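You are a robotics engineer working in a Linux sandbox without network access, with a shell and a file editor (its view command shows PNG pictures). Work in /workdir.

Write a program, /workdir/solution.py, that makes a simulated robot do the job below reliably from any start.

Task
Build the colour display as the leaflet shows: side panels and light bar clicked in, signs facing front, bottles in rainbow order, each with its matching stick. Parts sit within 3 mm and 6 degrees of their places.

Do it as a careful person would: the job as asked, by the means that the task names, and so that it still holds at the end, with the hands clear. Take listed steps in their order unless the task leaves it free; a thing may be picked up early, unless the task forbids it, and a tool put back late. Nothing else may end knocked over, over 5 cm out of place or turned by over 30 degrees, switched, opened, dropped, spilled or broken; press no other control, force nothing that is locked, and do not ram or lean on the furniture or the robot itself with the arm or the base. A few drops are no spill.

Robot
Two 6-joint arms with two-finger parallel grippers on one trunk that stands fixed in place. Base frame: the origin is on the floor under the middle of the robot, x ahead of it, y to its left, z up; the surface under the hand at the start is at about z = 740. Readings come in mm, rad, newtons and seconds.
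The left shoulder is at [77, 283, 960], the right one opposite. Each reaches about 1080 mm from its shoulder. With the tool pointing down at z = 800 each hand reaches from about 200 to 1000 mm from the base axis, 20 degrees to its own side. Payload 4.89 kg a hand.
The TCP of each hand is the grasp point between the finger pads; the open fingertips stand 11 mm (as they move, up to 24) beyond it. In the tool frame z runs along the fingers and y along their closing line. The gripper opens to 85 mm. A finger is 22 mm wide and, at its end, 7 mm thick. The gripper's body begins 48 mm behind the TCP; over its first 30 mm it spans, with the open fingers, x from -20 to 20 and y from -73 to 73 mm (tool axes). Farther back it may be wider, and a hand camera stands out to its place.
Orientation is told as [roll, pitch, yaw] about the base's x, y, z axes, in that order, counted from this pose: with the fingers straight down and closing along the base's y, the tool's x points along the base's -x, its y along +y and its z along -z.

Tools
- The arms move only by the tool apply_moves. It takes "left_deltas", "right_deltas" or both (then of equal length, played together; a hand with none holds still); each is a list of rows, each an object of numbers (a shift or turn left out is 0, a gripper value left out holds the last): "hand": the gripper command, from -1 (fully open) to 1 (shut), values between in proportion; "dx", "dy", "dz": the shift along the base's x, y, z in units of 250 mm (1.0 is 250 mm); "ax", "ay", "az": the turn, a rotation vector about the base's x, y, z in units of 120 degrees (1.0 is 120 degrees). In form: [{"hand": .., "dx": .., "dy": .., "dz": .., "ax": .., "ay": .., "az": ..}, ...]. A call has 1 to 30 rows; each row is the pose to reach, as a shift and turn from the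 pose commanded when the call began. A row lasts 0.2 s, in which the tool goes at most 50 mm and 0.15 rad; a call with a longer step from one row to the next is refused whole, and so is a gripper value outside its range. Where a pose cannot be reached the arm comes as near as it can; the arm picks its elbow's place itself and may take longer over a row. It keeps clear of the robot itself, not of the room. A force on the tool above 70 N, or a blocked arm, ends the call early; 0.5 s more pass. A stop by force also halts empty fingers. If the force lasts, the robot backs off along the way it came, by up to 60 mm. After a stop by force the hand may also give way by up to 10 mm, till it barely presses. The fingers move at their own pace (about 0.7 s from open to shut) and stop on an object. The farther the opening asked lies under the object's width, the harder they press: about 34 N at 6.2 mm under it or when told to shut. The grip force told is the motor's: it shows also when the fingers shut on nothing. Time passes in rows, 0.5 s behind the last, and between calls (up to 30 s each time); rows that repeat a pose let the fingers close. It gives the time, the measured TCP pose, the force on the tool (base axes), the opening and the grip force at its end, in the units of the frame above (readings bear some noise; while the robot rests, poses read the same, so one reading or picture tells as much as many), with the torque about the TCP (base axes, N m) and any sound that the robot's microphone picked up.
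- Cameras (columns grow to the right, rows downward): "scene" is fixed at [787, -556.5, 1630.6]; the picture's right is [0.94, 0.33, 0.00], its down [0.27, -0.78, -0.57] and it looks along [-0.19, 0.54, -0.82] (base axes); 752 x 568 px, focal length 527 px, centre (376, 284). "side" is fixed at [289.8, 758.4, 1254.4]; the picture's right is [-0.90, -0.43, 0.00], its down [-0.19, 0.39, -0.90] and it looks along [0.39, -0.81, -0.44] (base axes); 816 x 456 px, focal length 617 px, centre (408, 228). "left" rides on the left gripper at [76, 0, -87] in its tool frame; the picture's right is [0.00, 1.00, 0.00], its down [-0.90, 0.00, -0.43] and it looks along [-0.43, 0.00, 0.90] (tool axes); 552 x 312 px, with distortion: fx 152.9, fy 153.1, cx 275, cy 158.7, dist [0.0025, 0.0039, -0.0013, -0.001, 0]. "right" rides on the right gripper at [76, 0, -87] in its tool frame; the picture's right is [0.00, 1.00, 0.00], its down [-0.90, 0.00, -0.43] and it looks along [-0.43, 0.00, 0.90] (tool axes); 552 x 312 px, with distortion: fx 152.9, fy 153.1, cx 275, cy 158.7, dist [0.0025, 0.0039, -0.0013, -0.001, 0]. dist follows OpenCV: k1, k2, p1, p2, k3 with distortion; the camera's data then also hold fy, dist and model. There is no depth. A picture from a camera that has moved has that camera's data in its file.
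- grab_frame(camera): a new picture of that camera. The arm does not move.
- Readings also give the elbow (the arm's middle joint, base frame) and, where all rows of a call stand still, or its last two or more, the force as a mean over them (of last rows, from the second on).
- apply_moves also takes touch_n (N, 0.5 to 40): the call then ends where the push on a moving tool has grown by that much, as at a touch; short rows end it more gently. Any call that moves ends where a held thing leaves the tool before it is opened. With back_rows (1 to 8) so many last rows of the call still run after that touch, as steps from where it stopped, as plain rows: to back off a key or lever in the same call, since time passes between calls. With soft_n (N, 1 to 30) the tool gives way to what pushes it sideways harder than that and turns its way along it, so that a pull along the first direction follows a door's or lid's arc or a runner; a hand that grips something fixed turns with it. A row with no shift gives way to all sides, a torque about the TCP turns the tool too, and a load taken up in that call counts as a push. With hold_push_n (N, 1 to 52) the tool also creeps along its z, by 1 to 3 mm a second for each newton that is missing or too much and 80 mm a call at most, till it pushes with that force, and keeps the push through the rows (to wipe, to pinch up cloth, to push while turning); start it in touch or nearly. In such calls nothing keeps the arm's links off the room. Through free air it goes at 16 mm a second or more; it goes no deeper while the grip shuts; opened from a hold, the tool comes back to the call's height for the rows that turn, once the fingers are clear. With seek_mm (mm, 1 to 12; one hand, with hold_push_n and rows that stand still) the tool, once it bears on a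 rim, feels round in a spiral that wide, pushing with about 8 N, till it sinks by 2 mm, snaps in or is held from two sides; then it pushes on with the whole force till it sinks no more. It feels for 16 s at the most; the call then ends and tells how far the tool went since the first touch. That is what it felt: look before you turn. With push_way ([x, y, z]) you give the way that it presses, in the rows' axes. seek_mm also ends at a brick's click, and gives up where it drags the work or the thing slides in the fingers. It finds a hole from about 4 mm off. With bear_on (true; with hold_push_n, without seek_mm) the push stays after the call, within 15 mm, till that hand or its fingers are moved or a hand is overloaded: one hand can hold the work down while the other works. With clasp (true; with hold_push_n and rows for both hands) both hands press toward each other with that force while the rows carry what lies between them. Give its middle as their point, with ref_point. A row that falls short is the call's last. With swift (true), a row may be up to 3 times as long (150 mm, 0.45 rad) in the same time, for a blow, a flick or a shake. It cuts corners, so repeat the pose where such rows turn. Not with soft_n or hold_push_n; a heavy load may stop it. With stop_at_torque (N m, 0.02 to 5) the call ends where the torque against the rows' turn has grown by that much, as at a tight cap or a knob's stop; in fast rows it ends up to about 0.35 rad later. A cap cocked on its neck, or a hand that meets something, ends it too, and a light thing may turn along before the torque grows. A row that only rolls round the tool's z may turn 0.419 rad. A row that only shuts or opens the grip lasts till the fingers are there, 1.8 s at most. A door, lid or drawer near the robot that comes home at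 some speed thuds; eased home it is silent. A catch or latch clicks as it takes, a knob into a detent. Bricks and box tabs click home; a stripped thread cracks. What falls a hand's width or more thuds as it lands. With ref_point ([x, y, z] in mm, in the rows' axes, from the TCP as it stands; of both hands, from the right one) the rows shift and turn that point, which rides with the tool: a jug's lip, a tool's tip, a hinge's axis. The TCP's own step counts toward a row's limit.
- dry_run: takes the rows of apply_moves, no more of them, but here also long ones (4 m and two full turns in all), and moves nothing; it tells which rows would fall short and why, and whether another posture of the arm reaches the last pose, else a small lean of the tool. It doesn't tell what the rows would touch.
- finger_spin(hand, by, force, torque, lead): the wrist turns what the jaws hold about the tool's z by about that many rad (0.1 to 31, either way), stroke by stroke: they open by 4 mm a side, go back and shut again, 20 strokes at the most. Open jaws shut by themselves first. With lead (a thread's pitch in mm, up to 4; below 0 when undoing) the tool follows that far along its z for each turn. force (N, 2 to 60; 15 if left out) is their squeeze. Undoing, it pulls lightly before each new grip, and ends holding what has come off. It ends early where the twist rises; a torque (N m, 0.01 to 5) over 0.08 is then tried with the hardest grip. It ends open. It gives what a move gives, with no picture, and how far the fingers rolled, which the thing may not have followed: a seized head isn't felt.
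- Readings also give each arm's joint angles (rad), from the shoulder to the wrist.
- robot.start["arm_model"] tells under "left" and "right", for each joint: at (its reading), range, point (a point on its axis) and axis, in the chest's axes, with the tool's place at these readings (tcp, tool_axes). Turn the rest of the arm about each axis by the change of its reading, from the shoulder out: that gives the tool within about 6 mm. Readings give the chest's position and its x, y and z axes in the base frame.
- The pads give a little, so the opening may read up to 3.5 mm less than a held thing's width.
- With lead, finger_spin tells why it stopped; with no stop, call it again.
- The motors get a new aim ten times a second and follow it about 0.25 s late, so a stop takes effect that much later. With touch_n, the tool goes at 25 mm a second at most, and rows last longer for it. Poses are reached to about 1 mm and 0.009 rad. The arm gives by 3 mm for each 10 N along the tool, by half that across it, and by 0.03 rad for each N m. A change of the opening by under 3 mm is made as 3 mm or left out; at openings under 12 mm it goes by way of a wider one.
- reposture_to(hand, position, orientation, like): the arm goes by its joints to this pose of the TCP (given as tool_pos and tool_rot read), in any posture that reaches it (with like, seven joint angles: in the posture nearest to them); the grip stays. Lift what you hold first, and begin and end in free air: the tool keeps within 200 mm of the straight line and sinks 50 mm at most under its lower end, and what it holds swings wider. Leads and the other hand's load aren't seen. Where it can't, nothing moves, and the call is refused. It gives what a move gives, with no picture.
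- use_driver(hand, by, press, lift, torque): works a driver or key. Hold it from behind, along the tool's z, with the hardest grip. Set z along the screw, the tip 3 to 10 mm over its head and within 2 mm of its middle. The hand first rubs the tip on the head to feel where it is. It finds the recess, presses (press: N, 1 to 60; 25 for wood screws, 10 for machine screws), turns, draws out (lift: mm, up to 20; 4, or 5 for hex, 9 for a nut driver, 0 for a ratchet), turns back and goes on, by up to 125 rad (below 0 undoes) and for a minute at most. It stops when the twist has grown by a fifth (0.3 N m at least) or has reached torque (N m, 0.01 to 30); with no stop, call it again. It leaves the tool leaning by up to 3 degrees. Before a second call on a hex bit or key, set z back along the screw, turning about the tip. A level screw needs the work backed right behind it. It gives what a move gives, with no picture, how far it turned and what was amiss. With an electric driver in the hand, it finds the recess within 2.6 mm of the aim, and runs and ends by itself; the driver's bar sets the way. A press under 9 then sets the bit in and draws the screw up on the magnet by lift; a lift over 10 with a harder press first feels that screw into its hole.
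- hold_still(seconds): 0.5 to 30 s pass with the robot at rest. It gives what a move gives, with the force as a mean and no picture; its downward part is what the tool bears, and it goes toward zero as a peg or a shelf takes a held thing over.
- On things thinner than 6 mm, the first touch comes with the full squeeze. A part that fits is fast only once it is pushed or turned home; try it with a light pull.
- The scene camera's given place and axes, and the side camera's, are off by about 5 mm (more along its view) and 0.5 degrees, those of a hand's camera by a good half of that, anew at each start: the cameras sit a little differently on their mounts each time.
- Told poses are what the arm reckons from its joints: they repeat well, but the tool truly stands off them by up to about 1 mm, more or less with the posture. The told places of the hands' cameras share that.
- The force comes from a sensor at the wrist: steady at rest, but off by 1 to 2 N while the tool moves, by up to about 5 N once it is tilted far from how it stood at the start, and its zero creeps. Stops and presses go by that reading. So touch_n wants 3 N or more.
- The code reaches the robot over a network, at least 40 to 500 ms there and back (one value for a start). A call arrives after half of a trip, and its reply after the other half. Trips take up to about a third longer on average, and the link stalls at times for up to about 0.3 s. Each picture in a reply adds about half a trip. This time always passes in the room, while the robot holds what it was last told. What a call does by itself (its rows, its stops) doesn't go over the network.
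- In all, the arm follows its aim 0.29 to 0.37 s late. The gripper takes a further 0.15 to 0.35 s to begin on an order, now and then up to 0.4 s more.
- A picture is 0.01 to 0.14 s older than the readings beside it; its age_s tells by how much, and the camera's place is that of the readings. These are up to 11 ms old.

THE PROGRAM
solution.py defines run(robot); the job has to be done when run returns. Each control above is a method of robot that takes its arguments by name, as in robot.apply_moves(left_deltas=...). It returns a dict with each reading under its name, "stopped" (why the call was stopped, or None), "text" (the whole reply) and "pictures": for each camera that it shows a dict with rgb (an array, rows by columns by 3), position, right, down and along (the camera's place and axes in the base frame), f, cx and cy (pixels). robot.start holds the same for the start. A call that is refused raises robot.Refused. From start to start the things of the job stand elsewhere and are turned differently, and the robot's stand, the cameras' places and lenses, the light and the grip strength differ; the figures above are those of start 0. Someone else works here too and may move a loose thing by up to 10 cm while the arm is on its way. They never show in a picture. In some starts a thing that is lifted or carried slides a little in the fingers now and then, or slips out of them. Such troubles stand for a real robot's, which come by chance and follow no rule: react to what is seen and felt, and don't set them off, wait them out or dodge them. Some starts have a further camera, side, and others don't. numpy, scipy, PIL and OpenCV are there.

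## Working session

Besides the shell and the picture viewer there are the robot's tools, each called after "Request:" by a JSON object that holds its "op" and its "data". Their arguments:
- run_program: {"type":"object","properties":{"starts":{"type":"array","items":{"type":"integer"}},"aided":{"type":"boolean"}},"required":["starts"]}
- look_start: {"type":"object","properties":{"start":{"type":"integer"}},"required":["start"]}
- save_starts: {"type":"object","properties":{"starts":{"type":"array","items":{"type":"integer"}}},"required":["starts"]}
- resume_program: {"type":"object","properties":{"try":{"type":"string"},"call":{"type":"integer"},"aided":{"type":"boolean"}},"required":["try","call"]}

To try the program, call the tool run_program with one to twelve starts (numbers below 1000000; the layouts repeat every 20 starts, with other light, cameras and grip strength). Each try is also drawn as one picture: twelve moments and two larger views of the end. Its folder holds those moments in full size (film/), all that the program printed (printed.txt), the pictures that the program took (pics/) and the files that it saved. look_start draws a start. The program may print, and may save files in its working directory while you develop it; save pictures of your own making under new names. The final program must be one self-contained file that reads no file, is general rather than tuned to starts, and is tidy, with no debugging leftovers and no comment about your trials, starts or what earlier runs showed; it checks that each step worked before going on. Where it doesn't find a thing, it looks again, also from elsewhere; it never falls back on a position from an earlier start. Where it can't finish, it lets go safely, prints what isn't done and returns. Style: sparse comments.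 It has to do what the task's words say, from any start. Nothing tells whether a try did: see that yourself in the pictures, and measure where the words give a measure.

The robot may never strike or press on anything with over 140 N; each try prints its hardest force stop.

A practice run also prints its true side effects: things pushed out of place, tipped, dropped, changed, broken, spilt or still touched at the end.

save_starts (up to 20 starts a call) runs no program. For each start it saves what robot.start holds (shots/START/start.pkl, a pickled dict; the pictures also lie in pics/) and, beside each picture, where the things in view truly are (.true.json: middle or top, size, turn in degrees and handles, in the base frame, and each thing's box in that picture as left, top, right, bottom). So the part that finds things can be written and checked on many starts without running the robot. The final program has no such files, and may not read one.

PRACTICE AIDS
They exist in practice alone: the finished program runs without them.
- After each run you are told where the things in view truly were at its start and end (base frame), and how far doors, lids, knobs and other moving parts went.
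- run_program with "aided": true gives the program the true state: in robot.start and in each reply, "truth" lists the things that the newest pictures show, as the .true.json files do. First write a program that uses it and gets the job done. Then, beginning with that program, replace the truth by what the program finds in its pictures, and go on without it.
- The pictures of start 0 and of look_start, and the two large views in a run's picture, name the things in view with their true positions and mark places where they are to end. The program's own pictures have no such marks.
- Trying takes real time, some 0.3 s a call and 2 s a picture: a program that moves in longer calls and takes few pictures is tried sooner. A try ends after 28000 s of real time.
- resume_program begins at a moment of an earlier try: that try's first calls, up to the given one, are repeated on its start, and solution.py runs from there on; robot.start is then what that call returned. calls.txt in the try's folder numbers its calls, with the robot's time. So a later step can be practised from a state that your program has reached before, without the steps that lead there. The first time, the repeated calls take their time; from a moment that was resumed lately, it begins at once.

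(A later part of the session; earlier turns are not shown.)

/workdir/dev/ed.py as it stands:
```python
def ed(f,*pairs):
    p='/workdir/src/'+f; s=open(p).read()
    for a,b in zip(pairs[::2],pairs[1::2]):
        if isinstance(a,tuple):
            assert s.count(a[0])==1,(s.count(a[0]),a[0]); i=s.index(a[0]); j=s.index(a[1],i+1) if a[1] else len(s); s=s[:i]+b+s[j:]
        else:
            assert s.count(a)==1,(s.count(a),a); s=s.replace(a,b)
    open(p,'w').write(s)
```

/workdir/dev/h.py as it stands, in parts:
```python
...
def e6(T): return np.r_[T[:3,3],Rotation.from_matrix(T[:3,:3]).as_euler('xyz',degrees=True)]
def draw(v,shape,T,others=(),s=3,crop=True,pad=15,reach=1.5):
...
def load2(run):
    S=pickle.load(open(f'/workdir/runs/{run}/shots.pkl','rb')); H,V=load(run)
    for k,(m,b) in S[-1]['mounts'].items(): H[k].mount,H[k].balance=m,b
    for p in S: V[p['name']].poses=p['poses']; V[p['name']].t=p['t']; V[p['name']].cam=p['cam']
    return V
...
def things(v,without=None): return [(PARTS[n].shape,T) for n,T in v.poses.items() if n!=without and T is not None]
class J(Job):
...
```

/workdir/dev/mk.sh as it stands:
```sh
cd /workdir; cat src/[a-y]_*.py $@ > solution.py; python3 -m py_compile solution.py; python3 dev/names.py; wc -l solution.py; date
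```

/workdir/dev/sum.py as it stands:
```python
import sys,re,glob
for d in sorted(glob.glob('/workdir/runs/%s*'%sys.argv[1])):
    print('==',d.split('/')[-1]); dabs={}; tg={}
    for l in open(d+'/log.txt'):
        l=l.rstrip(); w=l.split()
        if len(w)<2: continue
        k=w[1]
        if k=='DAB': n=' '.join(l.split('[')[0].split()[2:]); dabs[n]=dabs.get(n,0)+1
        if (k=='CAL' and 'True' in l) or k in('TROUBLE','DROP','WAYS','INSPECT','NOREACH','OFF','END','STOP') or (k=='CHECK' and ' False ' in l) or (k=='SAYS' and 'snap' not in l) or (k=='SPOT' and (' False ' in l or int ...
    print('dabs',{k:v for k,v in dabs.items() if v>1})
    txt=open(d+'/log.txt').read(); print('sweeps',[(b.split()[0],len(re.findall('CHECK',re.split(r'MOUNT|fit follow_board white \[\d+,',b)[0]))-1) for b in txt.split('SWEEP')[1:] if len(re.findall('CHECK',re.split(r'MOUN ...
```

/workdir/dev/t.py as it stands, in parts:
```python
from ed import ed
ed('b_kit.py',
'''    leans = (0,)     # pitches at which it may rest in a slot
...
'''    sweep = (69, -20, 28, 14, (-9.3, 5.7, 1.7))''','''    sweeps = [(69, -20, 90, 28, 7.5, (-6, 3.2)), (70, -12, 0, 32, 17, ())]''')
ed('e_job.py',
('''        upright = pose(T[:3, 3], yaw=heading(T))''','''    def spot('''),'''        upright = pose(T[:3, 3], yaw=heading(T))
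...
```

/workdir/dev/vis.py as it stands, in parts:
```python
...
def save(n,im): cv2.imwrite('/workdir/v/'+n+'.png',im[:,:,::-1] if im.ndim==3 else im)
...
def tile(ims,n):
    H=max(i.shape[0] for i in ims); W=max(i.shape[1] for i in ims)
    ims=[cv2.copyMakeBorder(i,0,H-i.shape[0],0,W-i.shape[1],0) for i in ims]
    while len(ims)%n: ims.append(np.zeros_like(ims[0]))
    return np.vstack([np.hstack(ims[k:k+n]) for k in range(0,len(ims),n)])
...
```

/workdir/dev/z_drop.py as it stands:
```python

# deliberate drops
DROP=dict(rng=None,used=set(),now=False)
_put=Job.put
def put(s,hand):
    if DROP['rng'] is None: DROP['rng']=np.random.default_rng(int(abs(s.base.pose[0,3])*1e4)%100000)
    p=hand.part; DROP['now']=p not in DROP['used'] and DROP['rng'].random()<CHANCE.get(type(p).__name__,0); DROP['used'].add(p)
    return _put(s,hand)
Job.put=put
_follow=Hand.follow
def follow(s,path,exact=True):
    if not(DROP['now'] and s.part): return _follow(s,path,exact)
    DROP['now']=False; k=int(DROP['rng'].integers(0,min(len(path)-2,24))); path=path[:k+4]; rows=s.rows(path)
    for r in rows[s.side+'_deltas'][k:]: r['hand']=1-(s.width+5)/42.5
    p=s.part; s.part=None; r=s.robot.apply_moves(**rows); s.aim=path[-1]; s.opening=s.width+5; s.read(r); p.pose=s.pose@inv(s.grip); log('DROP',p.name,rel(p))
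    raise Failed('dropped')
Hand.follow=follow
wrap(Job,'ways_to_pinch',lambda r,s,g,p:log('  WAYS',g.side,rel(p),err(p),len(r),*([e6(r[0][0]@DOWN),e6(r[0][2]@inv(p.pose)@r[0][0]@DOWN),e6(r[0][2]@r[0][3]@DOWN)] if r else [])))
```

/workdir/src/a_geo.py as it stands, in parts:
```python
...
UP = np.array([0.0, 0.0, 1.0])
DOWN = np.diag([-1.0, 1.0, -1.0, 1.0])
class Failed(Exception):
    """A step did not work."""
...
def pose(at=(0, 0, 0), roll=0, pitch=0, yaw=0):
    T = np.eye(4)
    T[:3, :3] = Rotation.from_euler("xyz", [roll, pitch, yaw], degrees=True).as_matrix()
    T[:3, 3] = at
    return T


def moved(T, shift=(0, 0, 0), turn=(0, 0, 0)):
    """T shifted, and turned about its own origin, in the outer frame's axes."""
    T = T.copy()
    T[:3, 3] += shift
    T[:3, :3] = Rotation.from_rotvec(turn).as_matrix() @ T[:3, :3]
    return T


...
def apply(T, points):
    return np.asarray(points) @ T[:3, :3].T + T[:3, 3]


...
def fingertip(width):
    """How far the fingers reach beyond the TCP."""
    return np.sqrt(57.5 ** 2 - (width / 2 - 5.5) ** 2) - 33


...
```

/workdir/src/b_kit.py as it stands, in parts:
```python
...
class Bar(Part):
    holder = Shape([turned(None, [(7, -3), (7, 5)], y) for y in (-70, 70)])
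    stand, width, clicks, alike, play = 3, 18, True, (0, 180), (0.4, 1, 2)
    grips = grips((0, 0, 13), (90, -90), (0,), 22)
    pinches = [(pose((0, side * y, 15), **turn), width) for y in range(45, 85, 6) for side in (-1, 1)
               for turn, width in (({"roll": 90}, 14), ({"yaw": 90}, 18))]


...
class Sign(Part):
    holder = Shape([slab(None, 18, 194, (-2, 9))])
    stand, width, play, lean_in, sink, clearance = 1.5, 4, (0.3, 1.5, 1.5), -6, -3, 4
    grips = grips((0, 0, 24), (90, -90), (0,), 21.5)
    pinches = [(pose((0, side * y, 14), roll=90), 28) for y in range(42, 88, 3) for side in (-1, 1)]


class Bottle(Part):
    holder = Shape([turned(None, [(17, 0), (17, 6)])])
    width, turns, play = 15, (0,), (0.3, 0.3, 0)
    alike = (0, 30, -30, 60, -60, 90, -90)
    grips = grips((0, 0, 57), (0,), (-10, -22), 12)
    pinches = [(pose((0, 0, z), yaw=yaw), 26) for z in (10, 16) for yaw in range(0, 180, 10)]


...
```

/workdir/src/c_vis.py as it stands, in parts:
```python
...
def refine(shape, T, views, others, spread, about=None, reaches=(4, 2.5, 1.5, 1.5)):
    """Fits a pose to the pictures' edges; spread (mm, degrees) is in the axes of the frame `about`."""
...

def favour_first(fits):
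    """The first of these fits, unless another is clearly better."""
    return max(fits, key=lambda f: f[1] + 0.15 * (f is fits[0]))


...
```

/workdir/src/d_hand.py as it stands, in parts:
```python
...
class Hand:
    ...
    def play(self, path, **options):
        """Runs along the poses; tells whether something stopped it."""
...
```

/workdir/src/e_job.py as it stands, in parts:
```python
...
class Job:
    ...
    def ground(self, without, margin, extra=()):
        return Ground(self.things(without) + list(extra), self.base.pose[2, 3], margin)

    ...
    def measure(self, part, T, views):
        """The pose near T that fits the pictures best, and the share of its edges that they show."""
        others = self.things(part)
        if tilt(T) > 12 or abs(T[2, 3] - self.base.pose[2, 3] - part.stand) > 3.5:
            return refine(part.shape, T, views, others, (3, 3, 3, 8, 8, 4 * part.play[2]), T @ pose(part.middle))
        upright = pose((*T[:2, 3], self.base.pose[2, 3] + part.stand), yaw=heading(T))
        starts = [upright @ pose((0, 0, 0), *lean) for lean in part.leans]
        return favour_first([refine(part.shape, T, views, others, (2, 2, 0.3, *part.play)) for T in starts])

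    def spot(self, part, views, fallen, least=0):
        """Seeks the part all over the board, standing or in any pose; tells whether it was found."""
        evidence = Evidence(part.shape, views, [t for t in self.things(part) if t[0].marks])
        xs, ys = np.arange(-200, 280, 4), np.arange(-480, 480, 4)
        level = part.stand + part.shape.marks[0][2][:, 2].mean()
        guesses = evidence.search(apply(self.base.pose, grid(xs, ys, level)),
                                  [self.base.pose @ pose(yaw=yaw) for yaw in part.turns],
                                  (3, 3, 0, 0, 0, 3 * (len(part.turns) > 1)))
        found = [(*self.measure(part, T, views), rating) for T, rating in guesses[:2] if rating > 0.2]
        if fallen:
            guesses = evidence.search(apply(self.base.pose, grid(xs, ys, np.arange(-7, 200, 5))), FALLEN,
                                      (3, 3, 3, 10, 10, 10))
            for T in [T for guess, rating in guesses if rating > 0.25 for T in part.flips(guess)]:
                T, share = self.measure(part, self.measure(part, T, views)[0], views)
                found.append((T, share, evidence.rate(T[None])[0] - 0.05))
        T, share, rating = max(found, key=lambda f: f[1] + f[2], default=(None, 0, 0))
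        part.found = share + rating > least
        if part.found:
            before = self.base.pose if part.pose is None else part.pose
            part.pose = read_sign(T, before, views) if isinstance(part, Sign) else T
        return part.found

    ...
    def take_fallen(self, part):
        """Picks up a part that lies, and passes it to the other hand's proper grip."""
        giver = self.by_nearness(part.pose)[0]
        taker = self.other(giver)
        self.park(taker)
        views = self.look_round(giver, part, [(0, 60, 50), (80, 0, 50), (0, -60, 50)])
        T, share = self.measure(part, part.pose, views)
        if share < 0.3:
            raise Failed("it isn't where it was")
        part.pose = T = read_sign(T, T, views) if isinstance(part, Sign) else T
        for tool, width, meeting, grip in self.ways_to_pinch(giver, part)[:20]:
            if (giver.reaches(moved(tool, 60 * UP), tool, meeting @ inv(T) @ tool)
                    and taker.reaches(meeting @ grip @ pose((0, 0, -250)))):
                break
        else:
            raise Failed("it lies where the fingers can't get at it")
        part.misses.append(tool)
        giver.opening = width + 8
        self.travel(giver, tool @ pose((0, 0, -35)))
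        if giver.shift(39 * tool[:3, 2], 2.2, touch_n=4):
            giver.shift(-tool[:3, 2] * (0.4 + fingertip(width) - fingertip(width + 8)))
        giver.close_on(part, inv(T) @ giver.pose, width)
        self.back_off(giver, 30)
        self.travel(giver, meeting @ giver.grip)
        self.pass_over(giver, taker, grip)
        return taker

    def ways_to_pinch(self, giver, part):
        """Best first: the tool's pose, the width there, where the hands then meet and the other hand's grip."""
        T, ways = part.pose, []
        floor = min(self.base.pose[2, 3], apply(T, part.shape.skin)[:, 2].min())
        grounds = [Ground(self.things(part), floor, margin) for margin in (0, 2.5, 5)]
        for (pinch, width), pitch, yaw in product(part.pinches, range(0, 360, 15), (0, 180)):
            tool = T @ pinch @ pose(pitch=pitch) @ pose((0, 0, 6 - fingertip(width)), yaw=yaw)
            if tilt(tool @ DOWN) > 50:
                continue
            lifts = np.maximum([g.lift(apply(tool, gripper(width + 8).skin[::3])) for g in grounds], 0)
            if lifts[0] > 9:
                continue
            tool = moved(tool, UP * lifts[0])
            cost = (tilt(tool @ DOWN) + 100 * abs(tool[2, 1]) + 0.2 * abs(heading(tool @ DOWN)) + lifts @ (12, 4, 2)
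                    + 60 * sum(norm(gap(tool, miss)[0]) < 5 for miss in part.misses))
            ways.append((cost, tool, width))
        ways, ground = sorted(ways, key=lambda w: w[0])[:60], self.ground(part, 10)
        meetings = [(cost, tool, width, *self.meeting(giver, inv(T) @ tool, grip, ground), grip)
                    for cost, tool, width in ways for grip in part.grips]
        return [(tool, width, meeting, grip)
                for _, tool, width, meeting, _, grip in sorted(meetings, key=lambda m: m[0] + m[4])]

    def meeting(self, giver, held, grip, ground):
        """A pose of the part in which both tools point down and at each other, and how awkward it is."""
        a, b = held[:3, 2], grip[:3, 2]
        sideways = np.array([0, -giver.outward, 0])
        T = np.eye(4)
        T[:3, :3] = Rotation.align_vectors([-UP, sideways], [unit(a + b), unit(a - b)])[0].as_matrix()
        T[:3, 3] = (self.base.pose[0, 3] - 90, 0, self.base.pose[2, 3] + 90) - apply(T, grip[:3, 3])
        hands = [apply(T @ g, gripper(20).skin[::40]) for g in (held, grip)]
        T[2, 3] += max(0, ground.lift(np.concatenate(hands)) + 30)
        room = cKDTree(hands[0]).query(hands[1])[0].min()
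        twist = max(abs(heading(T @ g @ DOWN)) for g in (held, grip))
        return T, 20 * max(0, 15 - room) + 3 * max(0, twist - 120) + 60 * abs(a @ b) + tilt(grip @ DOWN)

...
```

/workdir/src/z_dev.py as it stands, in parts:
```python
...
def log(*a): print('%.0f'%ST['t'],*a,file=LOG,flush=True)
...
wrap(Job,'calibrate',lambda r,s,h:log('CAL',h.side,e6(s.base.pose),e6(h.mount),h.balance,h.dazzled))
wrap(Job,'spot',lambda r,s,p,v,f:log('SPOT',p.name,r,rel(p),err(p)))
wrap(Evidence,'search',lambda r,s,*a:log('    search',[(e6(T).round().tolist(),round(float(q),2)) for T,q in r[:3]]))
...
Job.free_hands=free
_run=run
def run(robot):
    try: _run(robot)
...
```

```bash
cd /workdir && python3 - <<'E'
import sys; sys.path.insert(0,'dev')
from ed import ed
ed('b_kit.py','range(42, 88, 3)','range(42, 94, 3)','range(45, 85, 6)','range(45, 91, 5)')
ed('e_job.py','''        for (pinch, width), pitch, yaw in product(part.pinches, range(0, 360, 15), (0, 180)):
            tool = T @ pinch @ pose(pitch=pitch) @ pose((0, 0, 6 - fingertip(width)), yaw=yaw)
''','''        for (pinch, width), pitch, yaw, aside in product(part.pinches, range(0, 360, 15), (0, 180), (0, -2.5, 2.5)):
            tool = T @ pinch @ pose(pitch=pitch) @ pose((0, aside, 6 - fingertip(width)), yaw=yaw)
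''','''                    + 60 * sum(''','''                    + 4 * abs(aside) + 60 * sum(''','[:60], self.ground','[:100], self.ground')
E
cat > /tmp/a.py <<'E'
import sys; sys.path.insert(0,'dev')
from h import *
V=load2('017_start5'); j=J(V,128); p=PARTS['front sign']; PARTS['light bar'].pose=PARTS['light bar'].seat; t=time.time()
print(j.spot(p,[V[128],V[129],V[130]],True,1.1),e6(inv(j.base.pose)@p.pose),time.time()-t)
class G: outward=-1
t=time.time(); W=j.ways_to_pinch(G,p); print(len(W),time.time()-t)
for w in W[:4]: print(e6(inv(j.base.pose)@w[0]@DOWN),e6(w[2]@inv(p.pose)@w[0]@DOWN),e6(w[2]@w[3]@DOWN))
E
python3 /tmp/a.py; echo 'CHANCE=dict(Panel=.6,Bar=1,Shelf=.5,Bottle=.3,Stick=.3,Sign=1)' > /tmp/ch.py; bash dev/mk.sh src/z_dev.py dev/z_drop.py /tmp/ch.py
```

```text
True [  22.05 -276.95    1.65    0.38  -84.52    0.05] 1.3834528923034668
200 1.3856866359710693
[   9.11 -184.05   25.01    5.48   -0.04   90.43] [600.73 -37.56 950.82  45.     0.    -0.  ] [507.72   0.   957.24 -45.     0.    -0.  ]
[   6.63 -184.07   25.01    5.48   -0.04   90.43] [600.73 -35.65 950.8   45.     0.    -0.  ] [507.72   0.   955.64 -45.     0.    -0.  ]
[   6.65 -187.07   25.01    5.48   -0.04   90.43] [597.73 -35.65 940.17  45.     0.    -0.  ] [507.72   0.   945.   -45.     0.    -0.  ]
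[   8.04 -370.07   25.01    5.48   -0.04   90.43] [414.73 -35.72 834.42  45.     0.    -0.  ] [507.72   0.   839.16 -45.     0.    -0.  ]
1393 solution.py
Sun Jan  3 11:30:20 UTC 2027
```

```bash
cd /workdir && python3 - <<'E'
import sys; sys.path.insert(0,'dev')
from ed import ed
ed('e_job.py','''(self.base.pose[0, 3] - 90, 0, self.base.pose[2, 3] + 90) - apply(T, grip[:3, 3])''','''(self.base.pose[0, 3] - 110, 0, self.base.pose[2, 3] + 90) - apply(T, (held + grip)[:3, 3] / 2)''',
'''                    + 4 * abs(aside) + 60 * sum(''','''                    + 4 * abs(aside) + 0.3 * abs(pinch[1, 3])
                    + 60 * sum(''',
'''            return refine(part.shape, T, views, others, (3, 3, 3, 8, 8, 4 * part.play[2]), T @ pose(part.middle))
''','''            T, share = refine(part.shape, T, views, others, (3, 3, 3, 8, 8, 4 * part.play[2]), T @ pose(part.middle))
            axis = max(np.r_[T[:3, :3].T, -T[:3, :3].T], key=lambda a: a[2])
            middle = pose(apply(T, part.middle))
            flat = moved(middle, turn=np.cross(axis, UP)) @ inv(middle) @ T
            return favour_first([refine(part.shape, flat, views, others, (2, 2, 2, 0.5, 0.5, 3), middle), (T, share)],
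                                0.05)
''')
ed('c_vis.py','def favour_first(fits):','def favour_first(fits, by=0.15):','0.15 * (f is','by * (f is')
E
bash dev/mk.sh src/z_dev.py dev/z_drop.py /tmp/ch.py; python3 /tmp/a.py | head -3
```

```text
1399 solution.py
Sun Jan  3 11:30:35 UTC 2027
True [  22.05 -276.95    1.65    0.38  -84.52    0.05] 1.5662868022918701
200 1.2333650588989258
[   9.11 -184.05   25.01    5.48   -0.04   90.43] [534.23 -18.78 835.95  45.     0.    -0.  ] [441.22  18.78 842.37 -45.     0.    -0.  ]
```

Request:
{"op": "run_program", "data": {"starts": [3,4,9,13], "aided": true}}

```text
start 3: the program crashed; ended at 150 s after 65 calls; force stops 0; side effects: none; picture: runs/019_start3/film.png
truly, at the start (base frame, mm): upper display shelf middle [779.0, -50.0, 756.0], turned -90.0 degrees; header sign middle [795.0, -328.0, 809.0], turned -90.0 degrees; red tester bottle middle [657.0, 160.0, 784.0], turned -115.0 degrees; orange tester bottle middle [592.0, 240.0, 784.0], turned -78.0 degrees; yellow tester bottle middle [657.0, 215.0, 784.0], turned -91.0 degrees; red tester stick middle [580.0, -383.0, 788.0], turned -90.0 degrees; orange tester stick middle [630.0, -314.0, 788.0], turned -90.0 degrees; yellow tester stick middle [580.0, -245.0, 788.0], turned -90.0 degrees; green tester bottle middle [592.0, 295.0, 784.0], turned -104.0 degrees; blue tester bottle middle [657.0, 270.0, 784.0], turned -67.0 degrees; purple tester bottle middle [592.0, 135.0, 784.0], turned -80.0 degrees; pink tester bottle middle [592.0, 185.0, 784.0], turned -93.0 degrees; green tester stick middle [580.0, -337.0, 788.0], turned -90.0 degrees; blue tester stick middle [630.0, -268.0, 788.0], turned -90.0 degrees; purple tester stick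 middle [630.0, -360.0, 788.0], turned -90.0 degrees; pink tester stick middle [580.0, -291.0, 788.0], turned -90.0 degrees
truly, at the end (base frame, mm): upper display shelf middle [779.0, -50.0, 756.0], turned -90.0 degrees; header sign middle [795.0, -328.0, 809.0], turned -90.0 degrees; red tester bottle middle [657.0, 160.0, 784.0], turned -115.0 degrees; orange tester bottle middle [592.0, 240.0, 784.0], turned -78.0 degrees; yellow tester bottle middle [657.0, 215.0, 784.0], turned -91.0 degrees; red tester stick middle [580.0, -383.0, 788.0], turned -90.0 degrees; orange tester stick middle [630.0, -314.0, 788.0], turned -90.0 degrees; yellow tester stick middle [580.0, -245.0, 788.0], turned -90.0 degrees; green tester bottle middle [592.0, 295.0, 784.0], turned -104.0 degrees; blue tester bottle middle [657.0, 270.0, 784.0], turned -67.0 degrees; purple tester bottle middle [592.0, 135.0, 784.0], turned -80.0 degrees; pink tester bottle middle [592.0, 185.0, 784.0], turned -93.0 degrees; green tester stick middle [580.0, -337.0, 788.0], turned -90.0 degrees; blue tester stick middle [630.0, -268.0, 788.0], turned -90.0 degrees; purple tester stick middle [630.0, -360.0, 788.0], turned -90.0 degrees; pink tester stick middle [580.0, -291.0, 788.0], turned -90.0 degrees
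right side panel: dropped
Traceback (most recent call last):
  File "solution.py", line 1379, in run
    try: _run(robot)
         ~~~~^^^^^^^
  File "solution.py", line 1307, in run
    job.build()
    ~~~~~~~~~^^
  File "solution.py", line 1331, in g
    r=f(s,*a,**k)
  File "solution.py", line 1290, in build
    self.assemble()
    ~~~~~~~~~~~~~^^
  File "solution.py", line 1278, in assemble
    if self.done.issuperset(set(needs) - {self.base}) and self.attempt(self.mount, part, 7):
                                                          ~~~~~~~~~~~~^^^^^^^^^^^^^^^^^^^^^
  File "solution.py", line 1257, in attempt
    if action(part):
       ~~~~~~^^^^^^
  File "solution.py", line 1331, in g
    r=f(s,*a,**k)
  File "solution.py", line 1198, in mount
    self.seek(part)
    ~~~~~~~~~^^^^^^
  File "solution.py", line 1331, in g
    r=f(s,*a,**k)
  File "solution.py", line 933, in seek
    if self.spot(part, views, True, 1.1):
       ~~~~~~~~~^^^^^^^^^^^^^^^^^^^^^^^^
  File "solution.py", line 1332, in g
    if after: after(r,s,*a,**k)
              ~~~~~^^^^^^^^^^^^
TypeError: <lambda>() takes 5 positional arguments but 6 were given

start 4: the program crashed; ended at 157 s after 64 calls; force stops 0; side effects: none; picture: runs/019_start4/film.png
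truly, at the start (base frame, mm): upper display shelf middle [679.0, -100.0, 756.0], turned -90.0 degrees; header sign middle [695.0, -378.0, 809.0], turned -90.0 degrees; red tester bottle middle [557.0, 110.0, 784.0], turned -115.0 degrees; orange tester bottle middle [492.0, 190.0, 784.0], turned -78.0 degrees; yellow tester bottle middle [557.0, 165.0, 784.0], turned -91.0 degrees; red tester stick middle [481.0, -433.0, 788.0], turned -90.0 degrees; orange tester stick middle [530.0, -364.0, 788.0], turned -90.0 degrees; yellow tester stick middle [480.0, -295.0, 788.0], turned -90.0 degrees; green tester bottle middle [492.0, 245.0, 784.0], turned -104.0 degrees; blue tester bottle middle [557.0, 220.0, 784.0], turned -67.0 degrees; purple tester bottle middle [492.0, 85.0, 784.0], turned -80.0 degrees; pink tester bottle middle [492.0, 135.0, 784.0], turned -93.0 degrees; green tester stick middle [480.0, -387.0, 788.0], turned -90.0 degrees; blue tester stick middle [530.0, -318.0, 788.0], turned -90.0 degrees; purple tester stick middle [530.0, -410.0, 788.0], turned -90.0 degrees; pink tester stick middle [480.0, -341.0, 788.0], turned -90.0 degrees
truly, at the end (base frame, mm): upper display shelf middle [679.0, -100.0, 756.0], turned -90.0 degrees; header sign middle [695.0, -378.0, 809.0], turned -90.0 degrees; red tester bottle middle [557.0, 110.0, 784.0], turned -115.0 degrees; orange tester bottle middle [492.0, 190.0, 784.0], turned -78.0 degrees; yellow tester bottle middle [557.0, 165.0, 784.0], turned -91.0 degrees; red tester stick middle [481.0, -433.0, 788.0], turned -90.0 degrees; orange tester stick middle [530.0, -364.0, 788.0], turned -90.0 degrees; yellow tester stick middle [480.0, -295.0, 788.0], turned -90.0 degrees; green tester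 bottle middle [492.0, 245.0, 784.0], turned -104.0 degrees; blue tester bottle middle [557.0, 220.0, 784.0], turned -67.0 degrees; purple tester bottle middle [492.0, 85.0, 784.0], turned -80.0 degrees; pink tester bottle middle [492.0, 135.0, 784.0], turned -93.0 degrees; green tester stick middle [480.0, -387.0, 788.0], turned -90.0 degrees; blue tester stick middle [530.0, -318.0, 788.0], turned -90.0 degrees; purple tester stick middle [530.0, -410.0, 788.0], turned -90.0 degrees; pink tester stick middle [480.0, -341.0, 788.0], turned -90.0 degrees
right side panel: dropped
Traceback (most recent call last):
  File "solution.py", line 1379, in run
    try: _run(robot)
         ~~~~^^^^^^^
  File "solution.py", line 1307, in run
    job.build()
    ~~~~~~~~~^^
  File "solution.py", line 1331, in g
    r=f(s,*a,**k)
  File "solution.py", line 1290, in build
    self.assemble()
    ~~~~~~~~~~~~~^^
  File "solution.py", line 1278, in assemble
    if self.done.issuperset(set(needs) - {self.base}) and self.attempt(self.mount, part, 7):
                                                          ~~~~~~~~~~~~^^^^^^^^^^^^^^^^^^^^^
  File "solution.py", line 1257, in attempt
    if action(part):
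       ~~~~~~^^^^^^
  File "solution.py", line 1331, in g
    r=f(s,*a,**k)
  File "solution.py", line 1198, in mount
    self.seek(part)
    ~~~~~~~~~^^^^^^
  File "solution.py", line 1331, in g
    r=f(s,*a,**k)
  File "solution.py", line 933, in seek
    if self.spot(part, views, True, 1.1):
       ~~~~~~~~~^^^^^^^^^^^^^^^^^^^^^^^^
  File "solution.py", line 1332, in g
    if after: after(r,s,*a,**k)
              ~~~~~^^^^^^^^^^^^
TypeError: <lambda>() takes 5 positional arguments but 6 were given

start 9: the program crashed; ended at 147 s after 66 calls; force stops 0; side effects: none; picture: runs/019_start9/film.png
truly, at the start (base frame, mm): upper display shelf middle [829.0, -150.0, 756.0], turned -90.0 degrees; header sign middle [845.0, -428.0, 809.0], turned -90.0 degrees; red tester bottle middle [707.0, 60.0, 784.0], turned -115.0 degrees; orange tester bottle middle [642.0, 140.0, 784.0], turned -78.0 degrees; yellow tester bottle middle [707.0, 115.0, 784.0], turned -91.0 degrees; red tester stick middle [630.0, -483.0, 788.0], turned -90.0 degrees; orange tester stick middle [680.0, -414.0, 788.0], turned -90.0 degrees; yellow tester stick middle [630.0, -345.0, 788.0], turned -90.0 degrees; green tester bottle middle [642.0, 195.0, 784.0], turned -104.0 degrees; blue tester bottle middle [707.0, 170.0, 784.0], turned -67.0 degrees; purple tester bottle middle [642.0, 35.0, 784.0], turned -80.0 degrees; pink tester bottle middle [642.0, 85.0, 784.0], turned -93.0 degrees; green tester stick middle [630.0, -437.0, 788.0], turned -90.0 degrees; blue tester stick middle [680.0, -368.0, 788.0], turned -90.0 degrees; purple tester stick middle [680.0, -460.0, 788.0], turned -90.0 degrees; pink tester stick middle [630.0, -391.0, 788.0], turned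 -90.0 degrees
truly, at the end (base frame, mm): upper display shelf middle [829.0, -150.0, 756.0], turned -90.0 degrees; header sign middle [845.0, -428.0, 809.0], turned -90.0 degrees; red tester bottle middle [707.0, 60.0, 784.0], turned -115.0 degrees; orange tester bottle middle [642.0, 140.0, 784.0], turned -78.0 degrees; yellow tester bottle middle [707.0, 115.0, 784.0], turned -91.0 degrees; red tester stick middle [630.0, -483.0, 788.0], turned -90.0 degrees; orange tester stick middle [680.0, -414.0, 788.0], turned -90.0 degrees; yellow tester stick middle [630.0, -345.0, 788.0], turned -90.0 degrees; green tester bottle middle [642.0, 195.0, 784.0], turned -104.0 degrees; blue tester bottle middle [707.0, 170.0, 784.0], turned -67.0 degrees; purple tester bottle middle [642.0, 35.0, 784.0], turned -80.0 degrees; pink tester bottle middle [642.0, 85.0, 784.0], turned -93.0 degrees; green tester stick middle [630.0, -437.0, 788.0], turned -90.0 degrees; blue tester stick middle [680.0, -368.0, 788.0], turned -90.0 degrees; purple tester stick middle [680.0, -460.0, 788.0], turned -90.0 degrees; pink tester stick middle [630.0, -391.0, 788.0], turned -90.0 degrees
right side panel: dropped
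Traceback (most recent call last):
  File "solution.py", line 1379, in run
    try: _run(robot)
         ~~~~^^^^^^^
  File "solution.py", line 1307, in run
    job.build()
    ~~~~~~~~~^^
  File "solution.py", line 1331, in g
    r=f(s,*a,**k)
  File "solution.py", line 1290, in build
    self.assemble()
    ~~~~~~~~~~~~~^^
  File "solution.py", line 1278, in assemble
    if self.done.issuperset(set(needs) - {self.base}) and self.attempt(self.mount, part, 7):
                                                          ~~~~~~~~~~~~^^^^^^^^^^^^^^^^^^^^^
  File "solution.py", line 1257, in attempt
    if action(part):
       ~~~~~~^^^^^^
  File "solution.py", line 1331, in g
    r=f(s,*a,**k)
  File "solution.py", line 1198, in mount
    self.seek(part)
    ~~~~~~~~~^^^^^^
  File "solution.py", line 1331, in g
    r=f(s,*a,**k)
  File "solution.py", line 933, in seek
    if self.spot(part, views, True, 1.1):
       ~~~~~~~~~^^^^^^^^^^^^^^^^^^^^^^^^
  File "solution.py", line 1332, in g
    if after: after(r,s,*a,**k)
              ~~~~~^^^^^^^^^^^^
TypeError: <lambda>() takes 5 positional arguments but 6 were given

start 13: the program crashed; ended at 158 s after 66 calls; force stops 0; side effects: none; picture: runs/019_start13/film.png
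truly, at the start (base frame, mm): upper display shelf middle [773.0, 60.0, 756.0], turned 91.0 degrees; header sign middle [795.0, -278.0, 809.0], turned -90.0 degrees; red tester bottle middle [657.0, 210.0, 784.0], turned -115.0 degrees; orange tester bottle middle [592.0, 290.0, 784.0], turned -78.0 degrees; yellow tester bottle middle [657.0, 265.0, 784.0], turned -91.0 degrees; red tester stick middle [580.0, -333.0, 788.0], turned -90.0 degrees; orange tester stick middle [630.0, -264.0, 788.0], turned -90.0 degrees; yellow tester stick middle [580.0, -195.0, 788.0], turned -90.0 degrees; green tester bottle middle [592.0, 345.0, 784.0], turned -104.0 degrees; blue tester bottle middle [657.0, 320.0, 784.0], turned -67.0 degrees; purple tester bottle middle [592.0, 185.0, 784.0], turned -80.0 degrees; pink tester bottle middle [592.0, 235.0, 784.0], turned -93.0 degrees; green tester stick middle [580.0, -287.0, 788.0], turned -90.0 degrees; blue tester stick middle [630.0, -218.0, 788.0], turned -90.0 degrees; purple tester stick middle [630.0, -310.0, 788.0], turned -90.0 degrees; pink tester stick middle [580.0, -241.0, 788.0], turned -90.0 degrees
truly, at the end (base frame, mm): upper display shelf middle [773.0, 60.0, 756.0], turned 91.0 degrees; header sign middle [795.0, -278.0, 809.0], turned -90.0 degrees; red tester bottle middle [657.0, 210.0, 784.0], turned -115.0 degrees; orange tester bottle middle [592.0, 290.0, 784.0], turned -78.0 degrees; yellow tester bottle middle [657.0, 265.0, 784.0], turned -91.0 degrees; red tester stick middle [580.0, -333.0, 788.0], turned -90.0 degrees; orange tester stick middle [630.0, -264.0, 788.0], turned -90.0 degrees; yellow tester stick middle [580.0, -195.0, 788.0], turned -90.0 degrees; green tester bottle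 middle [592.0, 345.0, 784.0], turned -104.0 degrees; blue tester bottle middle [657.0, 320.0, 784.0], turned -67.0 degrees; purple tester bottle middle [592.0, 185.0, 784.0], turned -80.0 degrees; pink tester bottle middle [592.0, 235.0, 784.0], turned -93.0 degrees; green tester stick middle [580.0, -287.0, 788.0], turned -90.0 degrees; blue tester stick middle [630.0, -218.0, 788.0], turned -90.0 degrees; purple tester stick middle [630.0, -310.0, 788.0], turned -90.0 degrees; pink tester stick middle [580.0, -241.0, 788.0], turned -90.0 degrees
right side panel: dropped
Traceback (most recent call last):
  File "solution.py", line 1379, in run
    try: _run(robot)
         ~~~~^^^^^^^
  File "solution.py", line 1307, in run
    job.build()
    ~~~~~~~~~^^
  File "solution.py", line 1331, in g
    r=f(s,*a,**k)
  File "solution.py", line 1290, in build
    self.assemble()
    ~~~~~~~~~~~~~^^
  File "solution.py", line 1278, in assemble
    if self.done.issuperset(set(needs) - {self.base}) and self.attempt(self.mount, part, 7):
                                                          ~~~~~~~~~~~~^^^^^^^^^^^^^^^^^^^^^
  File "solution.py", line 1257, in attempt
    if action(part):
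       ~~~~~~^^^^^^
  File "solution.py", line 1331, in g
    r=f(s,*a,**k)
  File "solution.py", line 1198, in mount
    self.seek(part)
    ~~~~~~~~~^^^^^^
  File "solution.py", line 1331, in g
    r=f(s,*a,**k)
  File "solution.py", line 933, in seek
    if self.spot(part, views, True, 1.1):
       ~~~~~~~~~^^^^^^^^^^^^^^^^^^^^^^^^
  File "solution.py", line 1332, in g
    if after: after(r,s,*a,**k)
              ~~~~~^^^^^^^^^^^^
TypeError: <lambda>() takes 5 positional arguments but 6 were given
```

```bash
cd /workdir && python3 - <<'E'
import sys; sys.path.insert(0,'dev')
from ed import ed
ed('z_dev.py',"lambda r,s,p,v,f:log('SPOT'","lambda r,s,p,*a:log('SPOT'",
'''    try: _run(robot)
''','''    try: _run(robot)
    except Exception: log('BUG',*traceback.format_exc().split('\\n')[-5:]); print('BUG')
''',
'''_run=run
''','''_att=Job.attempt
def att(s,action,part,tries):
    def safe(p):
        try: return action(p)
        except (Failed,s.robot.Refused): raise
        except Exception: log('BUG',*traceback.format_exc().split('\\n')[-5:]); raise Failed('BUG')
    return _att(s,safe,part,tries)
Job.attempt=att
_print=print; SAID=set()
def print(*a,**k):
    if 'file' in k or a[0] not in SAID: SAID.add(a[0]); _print(*a,**k)
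_run=run
''')
E
sed -i "s/'TROUBLE','DROP'/'TROUBLE','BUG','DROP'/" dev/sum.py; bash dev/mk.sh src/z_dev.py dev/z_drop.py /tmp/ch.py
cat > /tmp/a.py <<'E'
import sys; sys.path.insert(0,'dev')
from h import *
ims=[]
for r in (3,4,9,13):
    V=load2('019_start%d'%r); n=max(V); j=J(V,n); p=PARTS['right side panel']; vs=[V[n-2],V[n-1],V[n]]
    print(e6(inv(j.base.pose)@p.pose)[:3],j.spot(p,vs,True,1.1),e6(inv(j.base.pose)@p.pose))
    ims.append(draw(vs[1],p.shape,p.pose,j.things(p),s=2,pad=25))
    class G: outward=1
    W=j.ways_to_pinch(G,p); print(len(W))
    for w in W[:1]: print(e6(inv(j.base.pose)@w[0]@DOWN),e6(w[2]@inv(p.pose)@w[0]@DOWN),e6(w[2]@w[3]@DOWN))
save('a',tile(ims,4))
E
python3 /tmp/a.py
```

```text
1411 solution.py
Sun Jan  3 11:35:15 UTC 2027
[73.13 57.07 35.6 ] True [ 93.1  188.59   3.37  71.18   3.19   4.01]
200
[ 94.84 178.28  21.51  -3.2   -3.81 -85.78] [532.12  22.9  819.88  -7.88 -36.9  -77.02] [540.79 -22.9  857.28  37.59  -1.63   2.11]
[  40.08 -128.28   35.74] True [ 58.99 -29.18  17.85 -89.07   0.42 177.57]
200
[ 57.88 -52.92  34.94  -0.42   0.93  87.56] [439.94  23.36 827.28  -9.85  44.14  76.  ] [433.33 -23.36 850.39 -45.     0.   180.  ]
[ 85.64 125.56  35.68] True [104.53 245.77  22.78 102.92   2.97   3.61]
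200
[106.05 230.93  34.05  -3.05  12.9  -87.07] [582.08  26.72 838.12  -9.85 -44.14 -76.  ] [590.76 -26.72 871.29  45.     0.     0.  ]
[  39.82 -127.95   35.84] True [ 53.84 -67.27  18.16  89.77  -0.1   -6.73]
200
[ 51.01 -91.05  34.64  -0.1    0.23  83.27] [534.26  23.26 827.35   9.85  44.14 104.  ] [540.86 -23.26 850.71  45.     0.     0.  ]
```

View /workdir/v/a.png

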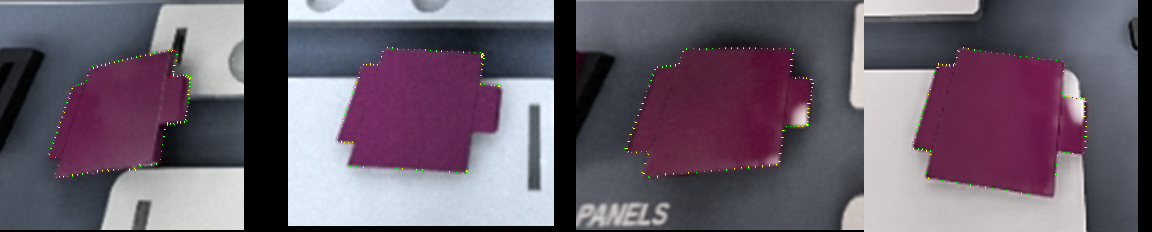

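```bash
cd /workdir && python3 - <<'E'
import sys; sys.path.insert(0,'dev')
from ed import ed
ed('b_kit.py','alike = (0, 30, -30, 60, -60, 90, -90)','alike = range(-180, 180, 30)')
ed('e_job.py',
'''        for tool, width, meeting, grip in self.ways_to_pinch(giver, part)[:20]:''','''        for _, tool, width, T, meeting, grip in self.ways_to_pinch(giver, part)[:20]:''',
'''        part.pose = T = read_sign''','''        part.pose = read_sign''',
'''"""Best first: the tool's pose, the width there, where the hands then meet and the other hand's grip."""''',
'''"""Best first: cost, the tool's pose, the width, the part's frame now and at the meeting, the next grip."""''',
('''        ways, ground = sorted(ways''','    def meeting'),'''        ways, ground, full = sorted(ways, key=lambda w: w[0])[:60], self.ground(part, 10), []
        for (cost, tool, width), turn, grip in product(ways, part.alike, part.grips):
            meeting, awkward = self.meeting(giver, inv(T @ pose(yaw=turn)) @ tool, grip, ground)
            full.append((cost + awkward, tool, width, T @ pose(yaw=turn), meeting, grip))
        return sorted(full, key=lambda w: w[0])

''')
E
sed -i 's/r\[0\]\[0\]@DOWN),e6(r\[0\]\[2\]@inv(p.pose)@r\[0\]\[0\]@DOWN),e6(r\[0\]\[2\]@r\[0\]\[3\]@DOWN)/r[0][1]@DOWN).round(),e6(r[0][4]@inv(r[0][3])@r[0][1]@DOWN).round(),e6(r[0][4]@r[0][5]@DOWN).round(),round(r[0][0])/' dev/z_drop.py; tail -1 dev/z_drop.py; bash dev/mk.sh src/z_dev.py dev/z_drop.py /tmp/ch.py; sed -i 's/w\[0\]@DOWN),e6(w\[2\]@inv(p.pose)@w\[0\]@DOWN),e6(w\[2\]@w\[3\]@DOWN)/w[1]@DOWN),e6(w[4]@w[5]@DOWN),w[0]/' /tmp/a.py; python3 /tmp/a.py | sed -n '3~3p'
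```

```text
wrap(Job,'ways_to_pinch',lambda r,s,g,p:log('  WAYS',g.side,rel(p),err(p),len(r),*([e6(r[0][1]@DOWN).round(),e6(r[0][4]@inv(r[0][3])@r[0][1]@DOWN).round(),e6(r[0][4]@r[0][5]@DOWN).round(),round(r[0][0])] if r else [])))
1411 solution.py
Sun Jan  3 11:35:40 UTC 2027
[ 94.84 178.28  21.51  -3.2   -3.81 -85.78] [540.79 -22.9  857.28  37.59  -1.63   2.11] 53.024541835861356
[ 57.88 -52.92  34.94  -0.42   0.93  87.56] [439.92 -23.37 856.46  45.     0.     0.  ] 71.98966968266512
[106.05 230.93  34.05  -3.05  12.9  -87.07] [590.76 -26.72 871.29  45.     0.     0.  ] 45.79570668429892
[ 51.01 -91.05  34.64  -0.1    0.23  83.27] [540.86 -23.26 850.71  45.     0.     0.  ] 63.973024475505746
```

Request:
{"op": "run_program", "data": {"starts": [3,4,9,13], "aided": true}}

```text
start 3: the program ran to its end; ended at 5167 s after 2649 calls; force stops 0; side effects: none; picture: runs/020_start3/film.png
truly, at the start (base frame, mm): upper display shelf middle [779.0, -50.0, 756.0], turned -90.0 degrees; header sign middle [795.0, -328.0, 809.0], turned -90.0 degrees; red tester bottle middle [657.0, 160.0, 784.0], turned -115.0 degrees; orange tester bottle middle [592.0, 240.0, 784.0], turned -78.0 degrees; yellow tester bottle middle [657.0, 215.0, 784.0], turned -91.0 degrees; red tester stick middle [580.0, -383.0, 788.0], turned -90.0 degrees; orange tester stick middle [630.0, -314.0, 788.0], turned -90.0 degrees; yellow tester stick middle [580.0, -245.0, 788.0], turned -90.0 degrees; green tester bottle middle [592.0, 295.0, 784.0], turned -104.0 degrees; blue tester bottle middle [657.0, 270.0, 784.0], turned -67.0 degrees; purple tester bottle middle [592.0, 135.0, 784.0], turned -80.0 degrees; pink tester bottle middle [592.0, 185.0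, 784.0], turned -93.0 degrees; green tester stick middle [580.0, -337.0, 788.0], turned -90.0 degrees; blue tester stick middle [630.0, -268.0, 788.0], turned -90.0 degrees; purple tester stick middle [630.0, -360.0, 788.0], turned -90.0 degrees; pink tester stick middle [580.0, -291.0, 788.0], turned -90.0 degrees
truly, at the end (base frame, mm): upper display shelf middle [687.0, -50.0, 830.0], turned -90.0 degrees; header sign middle [706.0, -50.0, 885.0], turned -90.0 degrees; red tester bottle middle [678.0, 32.0, 863.0], turned -117.0 degrees; orange tester bottle middle [149.0, 139.0, 59.0], turned 163.0 degrees; yellow tester bottle middle [658.0, -33.0, 778.0], turned -158.0 degrees; red tester stick middle [679.0, -1.0, 868.0], turned -90.0 degrees; orange tester stick middle [679.0, -71.0, 868.0], turned -90.0 degrees; yellow tester stick middle [679.0, -141.0, 868.0], turned -90.0 degrees; green tester bottle middle [622.0, 67.0, 791.0], turned 152.0 degrees; blue tester bottle middle [622.0, -3.0, 791.0], turned 55.0 degrees; purple tester bottle middle [622.0, -73.0, 791.0], turned -79.0 degrees; pink tester bottle middle [621.0, -143.0, 791.0], turned -94.0 degrees; green tester stick middle [623.0, 34.0, 795.0], turned -90.0 degrees; blue tester stick middle [604.0, -67.0, 767.0], turned -7.0 degrees; purple tester stick middle [622.0, -106.0, 795.0], turned -90.0 degrees; pink tester stick middle [623.0, -176.0, 795.0], turned -90.0 degrees
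left side panel: dropped
light bar: dropped
orange bottle: dropped
orange bottle: it isn't where it was
orange bottle: it isn't to be seen
yellow bottle: dropped
yellow bottle: it lies where the fingers can't get at it
green bottle: dropped
blue bottle: dropped
blue bottle: it isn't where it was
blue stick: dropped
purple stick: dropped
front sign: dropped
front sign: it is out of reach
front sign: it doesn't go in
blue stick: it lies where the fingers can't get at it
Not done: orange bottle, yellow bottle, blue stick

start 4: the program ran to its end; ended at 3262 s after 1554 calls; force stops 0; side effects: none; picture: runs/020_start4/film.png
truly, at the start (base frame, mm): upper display shelf middle [679.0, -100.0, 756.0], turned -90.0 degrees; header sign middle [695.0, -378.0, 809.0], turned -90.0 degrees; red tester bottle middle [557.0, 110.0, 784.0], turned -115.0 degrees; orange tester bottle middle [492.0, 190.0, 784.0], turned -78.0 degrees; yellow tester bottle middle [557.0, 165.0, 784.0], turned -91.0 degrees; red tester stick middle [481.0, -433.0, 788.0], turned -90.0 degrees; orange tester stick middle [530.0, -364.0, 788.0], turned -90.0 degrees; yellow tester stick middle [480.0, -295.0, 788.0], turned -90.0 degrees; green tester bottle middle [492.0, 245.0, 784.0], turned -104.0 degrees; blue tester bottle middle [557.0, 220.0, 784.0], turned -67.0 degrees; purple tester bottle middle [492.0, 85.0, 784.0], turned -80.0 degrees; pink tester bottle middle [492.0, 135.0, 784.0], turned -93.0 degrees; green tester stick middle [480.0, -387.0, 788.0], turned -90.0 degrees; blue tester stick middle [530.0, -318.0, 788.0], turned -90.0 degrees; purple tester stick middle [530.0, -410.0, 788.0], turned -90.0 degrees; pink tester stick middle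 [480.0, -341.0, 788.0], turned -90.0 degrees
truly, at the end (base frame, mm): upper display shelf middle [634.0, -98.0, 777.0], turned -88.0 degrees; header sign middle [702.0, -378.0, 809.0], turned -90.0 degrees; red tester bottle middle [557.0, 110.0, 784.0], turned -115.0 degrees; orange tester bottle middle [492.0, 190.0, 784.0], turned -78.0 degrees; yellow tester bottle middle [557.0, 165.0, 784.0], turned -91.0 degrees; red tester stick middle [481.0, -433.0, 788.0], turned -90.0 degrees; orange tester stick middle [531.0, -364.0, 788.0], turned -90.0 degrees; yellow tester stick middle [481.0, -295.0, 788.0], turned -90.0 degrees; green tester bottle middle [521.0, 17.0, 791.0], turned -104.0 degrees; blue tester bottle middle [521.0, -53.0, 791.0], turned -72.0 degrees; purple tester bottle middle [521.0, -123.0, 791.0], turned -123.0 degrees; pink tester bottle middle [521.0, -193.0, 791.0], turned -93.0 degrees; green tester stick middle [523.0, -16.0, 795.0], turned -90.0 degrees; blue tester stick middle [523.0, -85.0, 795.0], turned -90.0 degrees; purple tester stick middle [523.0, -156.0, 795.0], turned -90.0 degrees; pink tester stick middle [523.0, -226.0, 795.0], turned -90.0 degrees
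left side panel: dropped
left side panel: the fingers didn't get it
light bar: dropped
shelf: dropped
shelf: it isn't where it was
blue bottle: dropped
purple bottle: dropped
front sign: dropped
front sign: it lies where the fingers can't get at it
front sign: the fingers didn't get it
front sign: it isn't where it was
Not done: shelf, header sign, red bottle, orange bottle, yellow bottle, red stick, orange stick, yellow stick, front sign

start 9: the program ran to its end; ended at 2966 s after 1652 calls; force stops 0; side effects: none; picture: runs/020_start9/film.png
truly, at the start (base frame, mm): upper display shelf middle [829.0, -150.0, 756.0], turned -90.0 degrees; header sign middle [845.0, -428.0, 809.0], turned -90.0 degrees; red tester bottle middle [707.0, 60.0, 784.0], turned -115.0 degrees; orange tester bottle middle [642.0, 140.0, 784.0], turned -78.0 degrees; yellow tester bottle middle [707.0, 115.0, 784.0], turned -91.0 degrees; red tester stick middle [630.0, -483.0, 788.0], turned -90.0 degrees; orange tester stick middle [680.0, -414.0, 788.0], turned -90.0 degrees; yellow tester stick middle [630.0, -345.0, 788.0], turned -90.0 degrees; green tester bottle middle [642.0, 195.0, 784.0], turned -104.0 degrees; blue tester bottle middle [707.0, 170.0, 784.0], turned -67.0 degrees; purple tester bottle middle [642.0, 35.0, 784.0], turned -80.0 degrees; pink tester bottle middle [642.0, 85.0, 784.0], turned -93.0 degrees; green tester stick middle [630.0, -437.0, 788.0], turned -90.0 degrees; blue tester stick middle [680.0, -368.0, 788.0], turned -90.0 degrees; purple tester stick middle [680.0, -460.0, 788.0], turned -90.0 degrees; pink tester stick middle [630.0, -391.0, 788.0], turned -90.0 degrees
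truly, at the end (base frame, mm): upper display shelf middle [815.0, -154.0, 756.0], turned -96.0 degrees; header sign middle [852.0, -428.0, 809.0], turned -90.0 degrees; red tester bottle middle [707.0, 60.0, 784.0], turned -115.0 degrees; orange tester bottle middle [642.0, 140.0, 784.0], turned -78.0 degrees; yellow tester bottle middle [707.0, 115.0, 784.0], turned -91.0 degrees; red tester stick middle [631.0, -483.0, 788.0], turned -90.0 degrees; orange tester stick middle [681.0, -414.0, 788.0], turned -90.0 degrees; yellow tester stick middle [631.0, -345.0, 788.0], turned -90.0 degrees; green tester bottle middle [659.0, -35.0, 791.0], turned -104.0 degrees; blue tester bottle middle [663.0, -105.0, 791.0], turned -69.0 degrees; purple tester bottle middle [666.0, -175.0, 791.0], turned -49.0 degrees; pink tester bottle middle [669.0, -244.0, 791.0], turned -94.0 degrees; green tester stick middle [662.0, -68.0, 795.0], turned -87.0 degrees; blue tester stick middle [666.0, -138.0, 795.0], turned -87.0 degrees; purple tester stick middle [670.0, -208.0, 795.0], turned -87.0 degrees; pink tester stick middle [672.0, -278.0, 795.0], turned -87.0 degrees
right side panel: dropped
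right side panel: the fingers didn't get it
left side panel: it isn't where it was
left side panel: it lies where the fingers can't get at it
light bar: it isn't where it was
light bar: dropped
light bar: the fingers didn't get it
green bottle: it isn't where it was
blue bottle: it isn't where it was
purple bottle: it isn't where it was
pink bottle: it isn't where it was
green stick: dropped
front sign: it isn't where it was
front sign: dropped
front sign: the fingers didn't get it
front sign: it doesn't go in
shelf: it isn't where it was
shelf: dropped
Not done: shelf, header sign, red bottle, orange bottle, yellow bottle, red stick, orange stick, yellow stick

start 13: the program ran to its end; ended at 3925 s after 2304 calls; force stops 0; side effects: none; picture: runs/020_start13/film.png
truly, at the start (base frame, mm): upper display shelf middle [773.0, 60.0, 756.0], turned 91.0 degrees; header sign middle [795.0, -278.0, 809.0], turned -90.0 degrees; red tester bottle middle [657.0, 210.0, 784.0], turned -115.0 degrees; orange tester bottle middle [592.0, 290.0, 784.0], turned -78.0 degrees; yellow tester bottle middle [657.0, 265.0, 784.0], turned -91.0 degrees; red tester stick middle [580.0, -333.0, 788.0], turned -90.0 degrees; orange tester stick middle [630.0, -264.0, 788.0], turned -90.0 degrees; yellow tester stick middle [580.0, -195.0, 788.0], turned -90.0 degrees; green tester bottle middle [592.0, 345.0, 784.0], turned -104.0 degrees; blue tester bottle middle [657.0, 320.0, 784.0], turned -67.0 degrees; purple tester bottle middle [592.0, 185.0, 784.0], turned -80.0 degrees; pink tester bottle middle [592.0, 235.0, 784.0], turned -93.0 degrees; green tester stick middle [580.0, -287.0, 788.0], turned -90.0 degrees; blue tester stick middle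 [630.0, -218.0, 788.0], turned -90.0 degrees; purple tester stick middle [630.0, -310.0, 788.0], turned -90.0 degrees; pink tester stick middle [580.0, -241.0, 788.0], turned -90.0 degrees
truly, at the end (base frame, mm): upper display shelf middle [690.0, -5.0, 830.0], turned -90.0 degrees; header sign middle [710.0, -5.0, 885.0], turned -90.0 degrees; red tester bottle middle [682.0, 77.0, 863.0], turned -114.0 degrees; orange tester bottle middle [602.0, -12.0, 788.0], turned -91.0 degrees; yellow tester bottle middle [681.0, -63.0, 863.0], turned -92.0 degrees; red tester stick middle [683.0, 45.0, 868.0], turned -90.0 degrees; orange tester stick middle [683.0, -25.0, 868.0], turned -90.0 degrees; yellow tester stick middle [678.0, -96.0, 868.0], turned -90.0 degrees; green tester bottle middle [625.0, 113.0, 791.0], turned -104.0 degrees; blue tester bottle middle [625.0, 43.0, 791.0], turned -1.0 degrees; purple tester bottle middle [625.0, -28.0, 791.0], turned 23.0 degrees; pink tester bottle middle [624.0, -97.0, 791.0], turned -92.0 degrees; green tester stick middle [626.0, 80.0, 795.0], turned -90.0 degrees; blue tester stick middle [532.0, 61.0, 750.0], turned 72.0 degrees; purple tester stick middle [628.0, -60.0, 795.0], turned -90.0 degrees; pink tester stick middle [626.0, -130.0, 795.0], turned -90.0 degrees
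right side panel: dropped
right side panel: it lies where the fingers can't get at it
light bar: dropped
light bar: the fingers didn't get it
blue bottle: dropped
blue bottle: it lies where the fingers can't get at it
purple stick: dropped
pink stick: it doesn't go in
front sign: dropped
front sign: it is out of reach
front sign: it doesn't go in
right side panel: it doesn't go in
orange bottle: dropped
orange bottle: it lies where the fingers can't get at it
Not done: orange bottle, yellow stick, blue stick, purple stick
```

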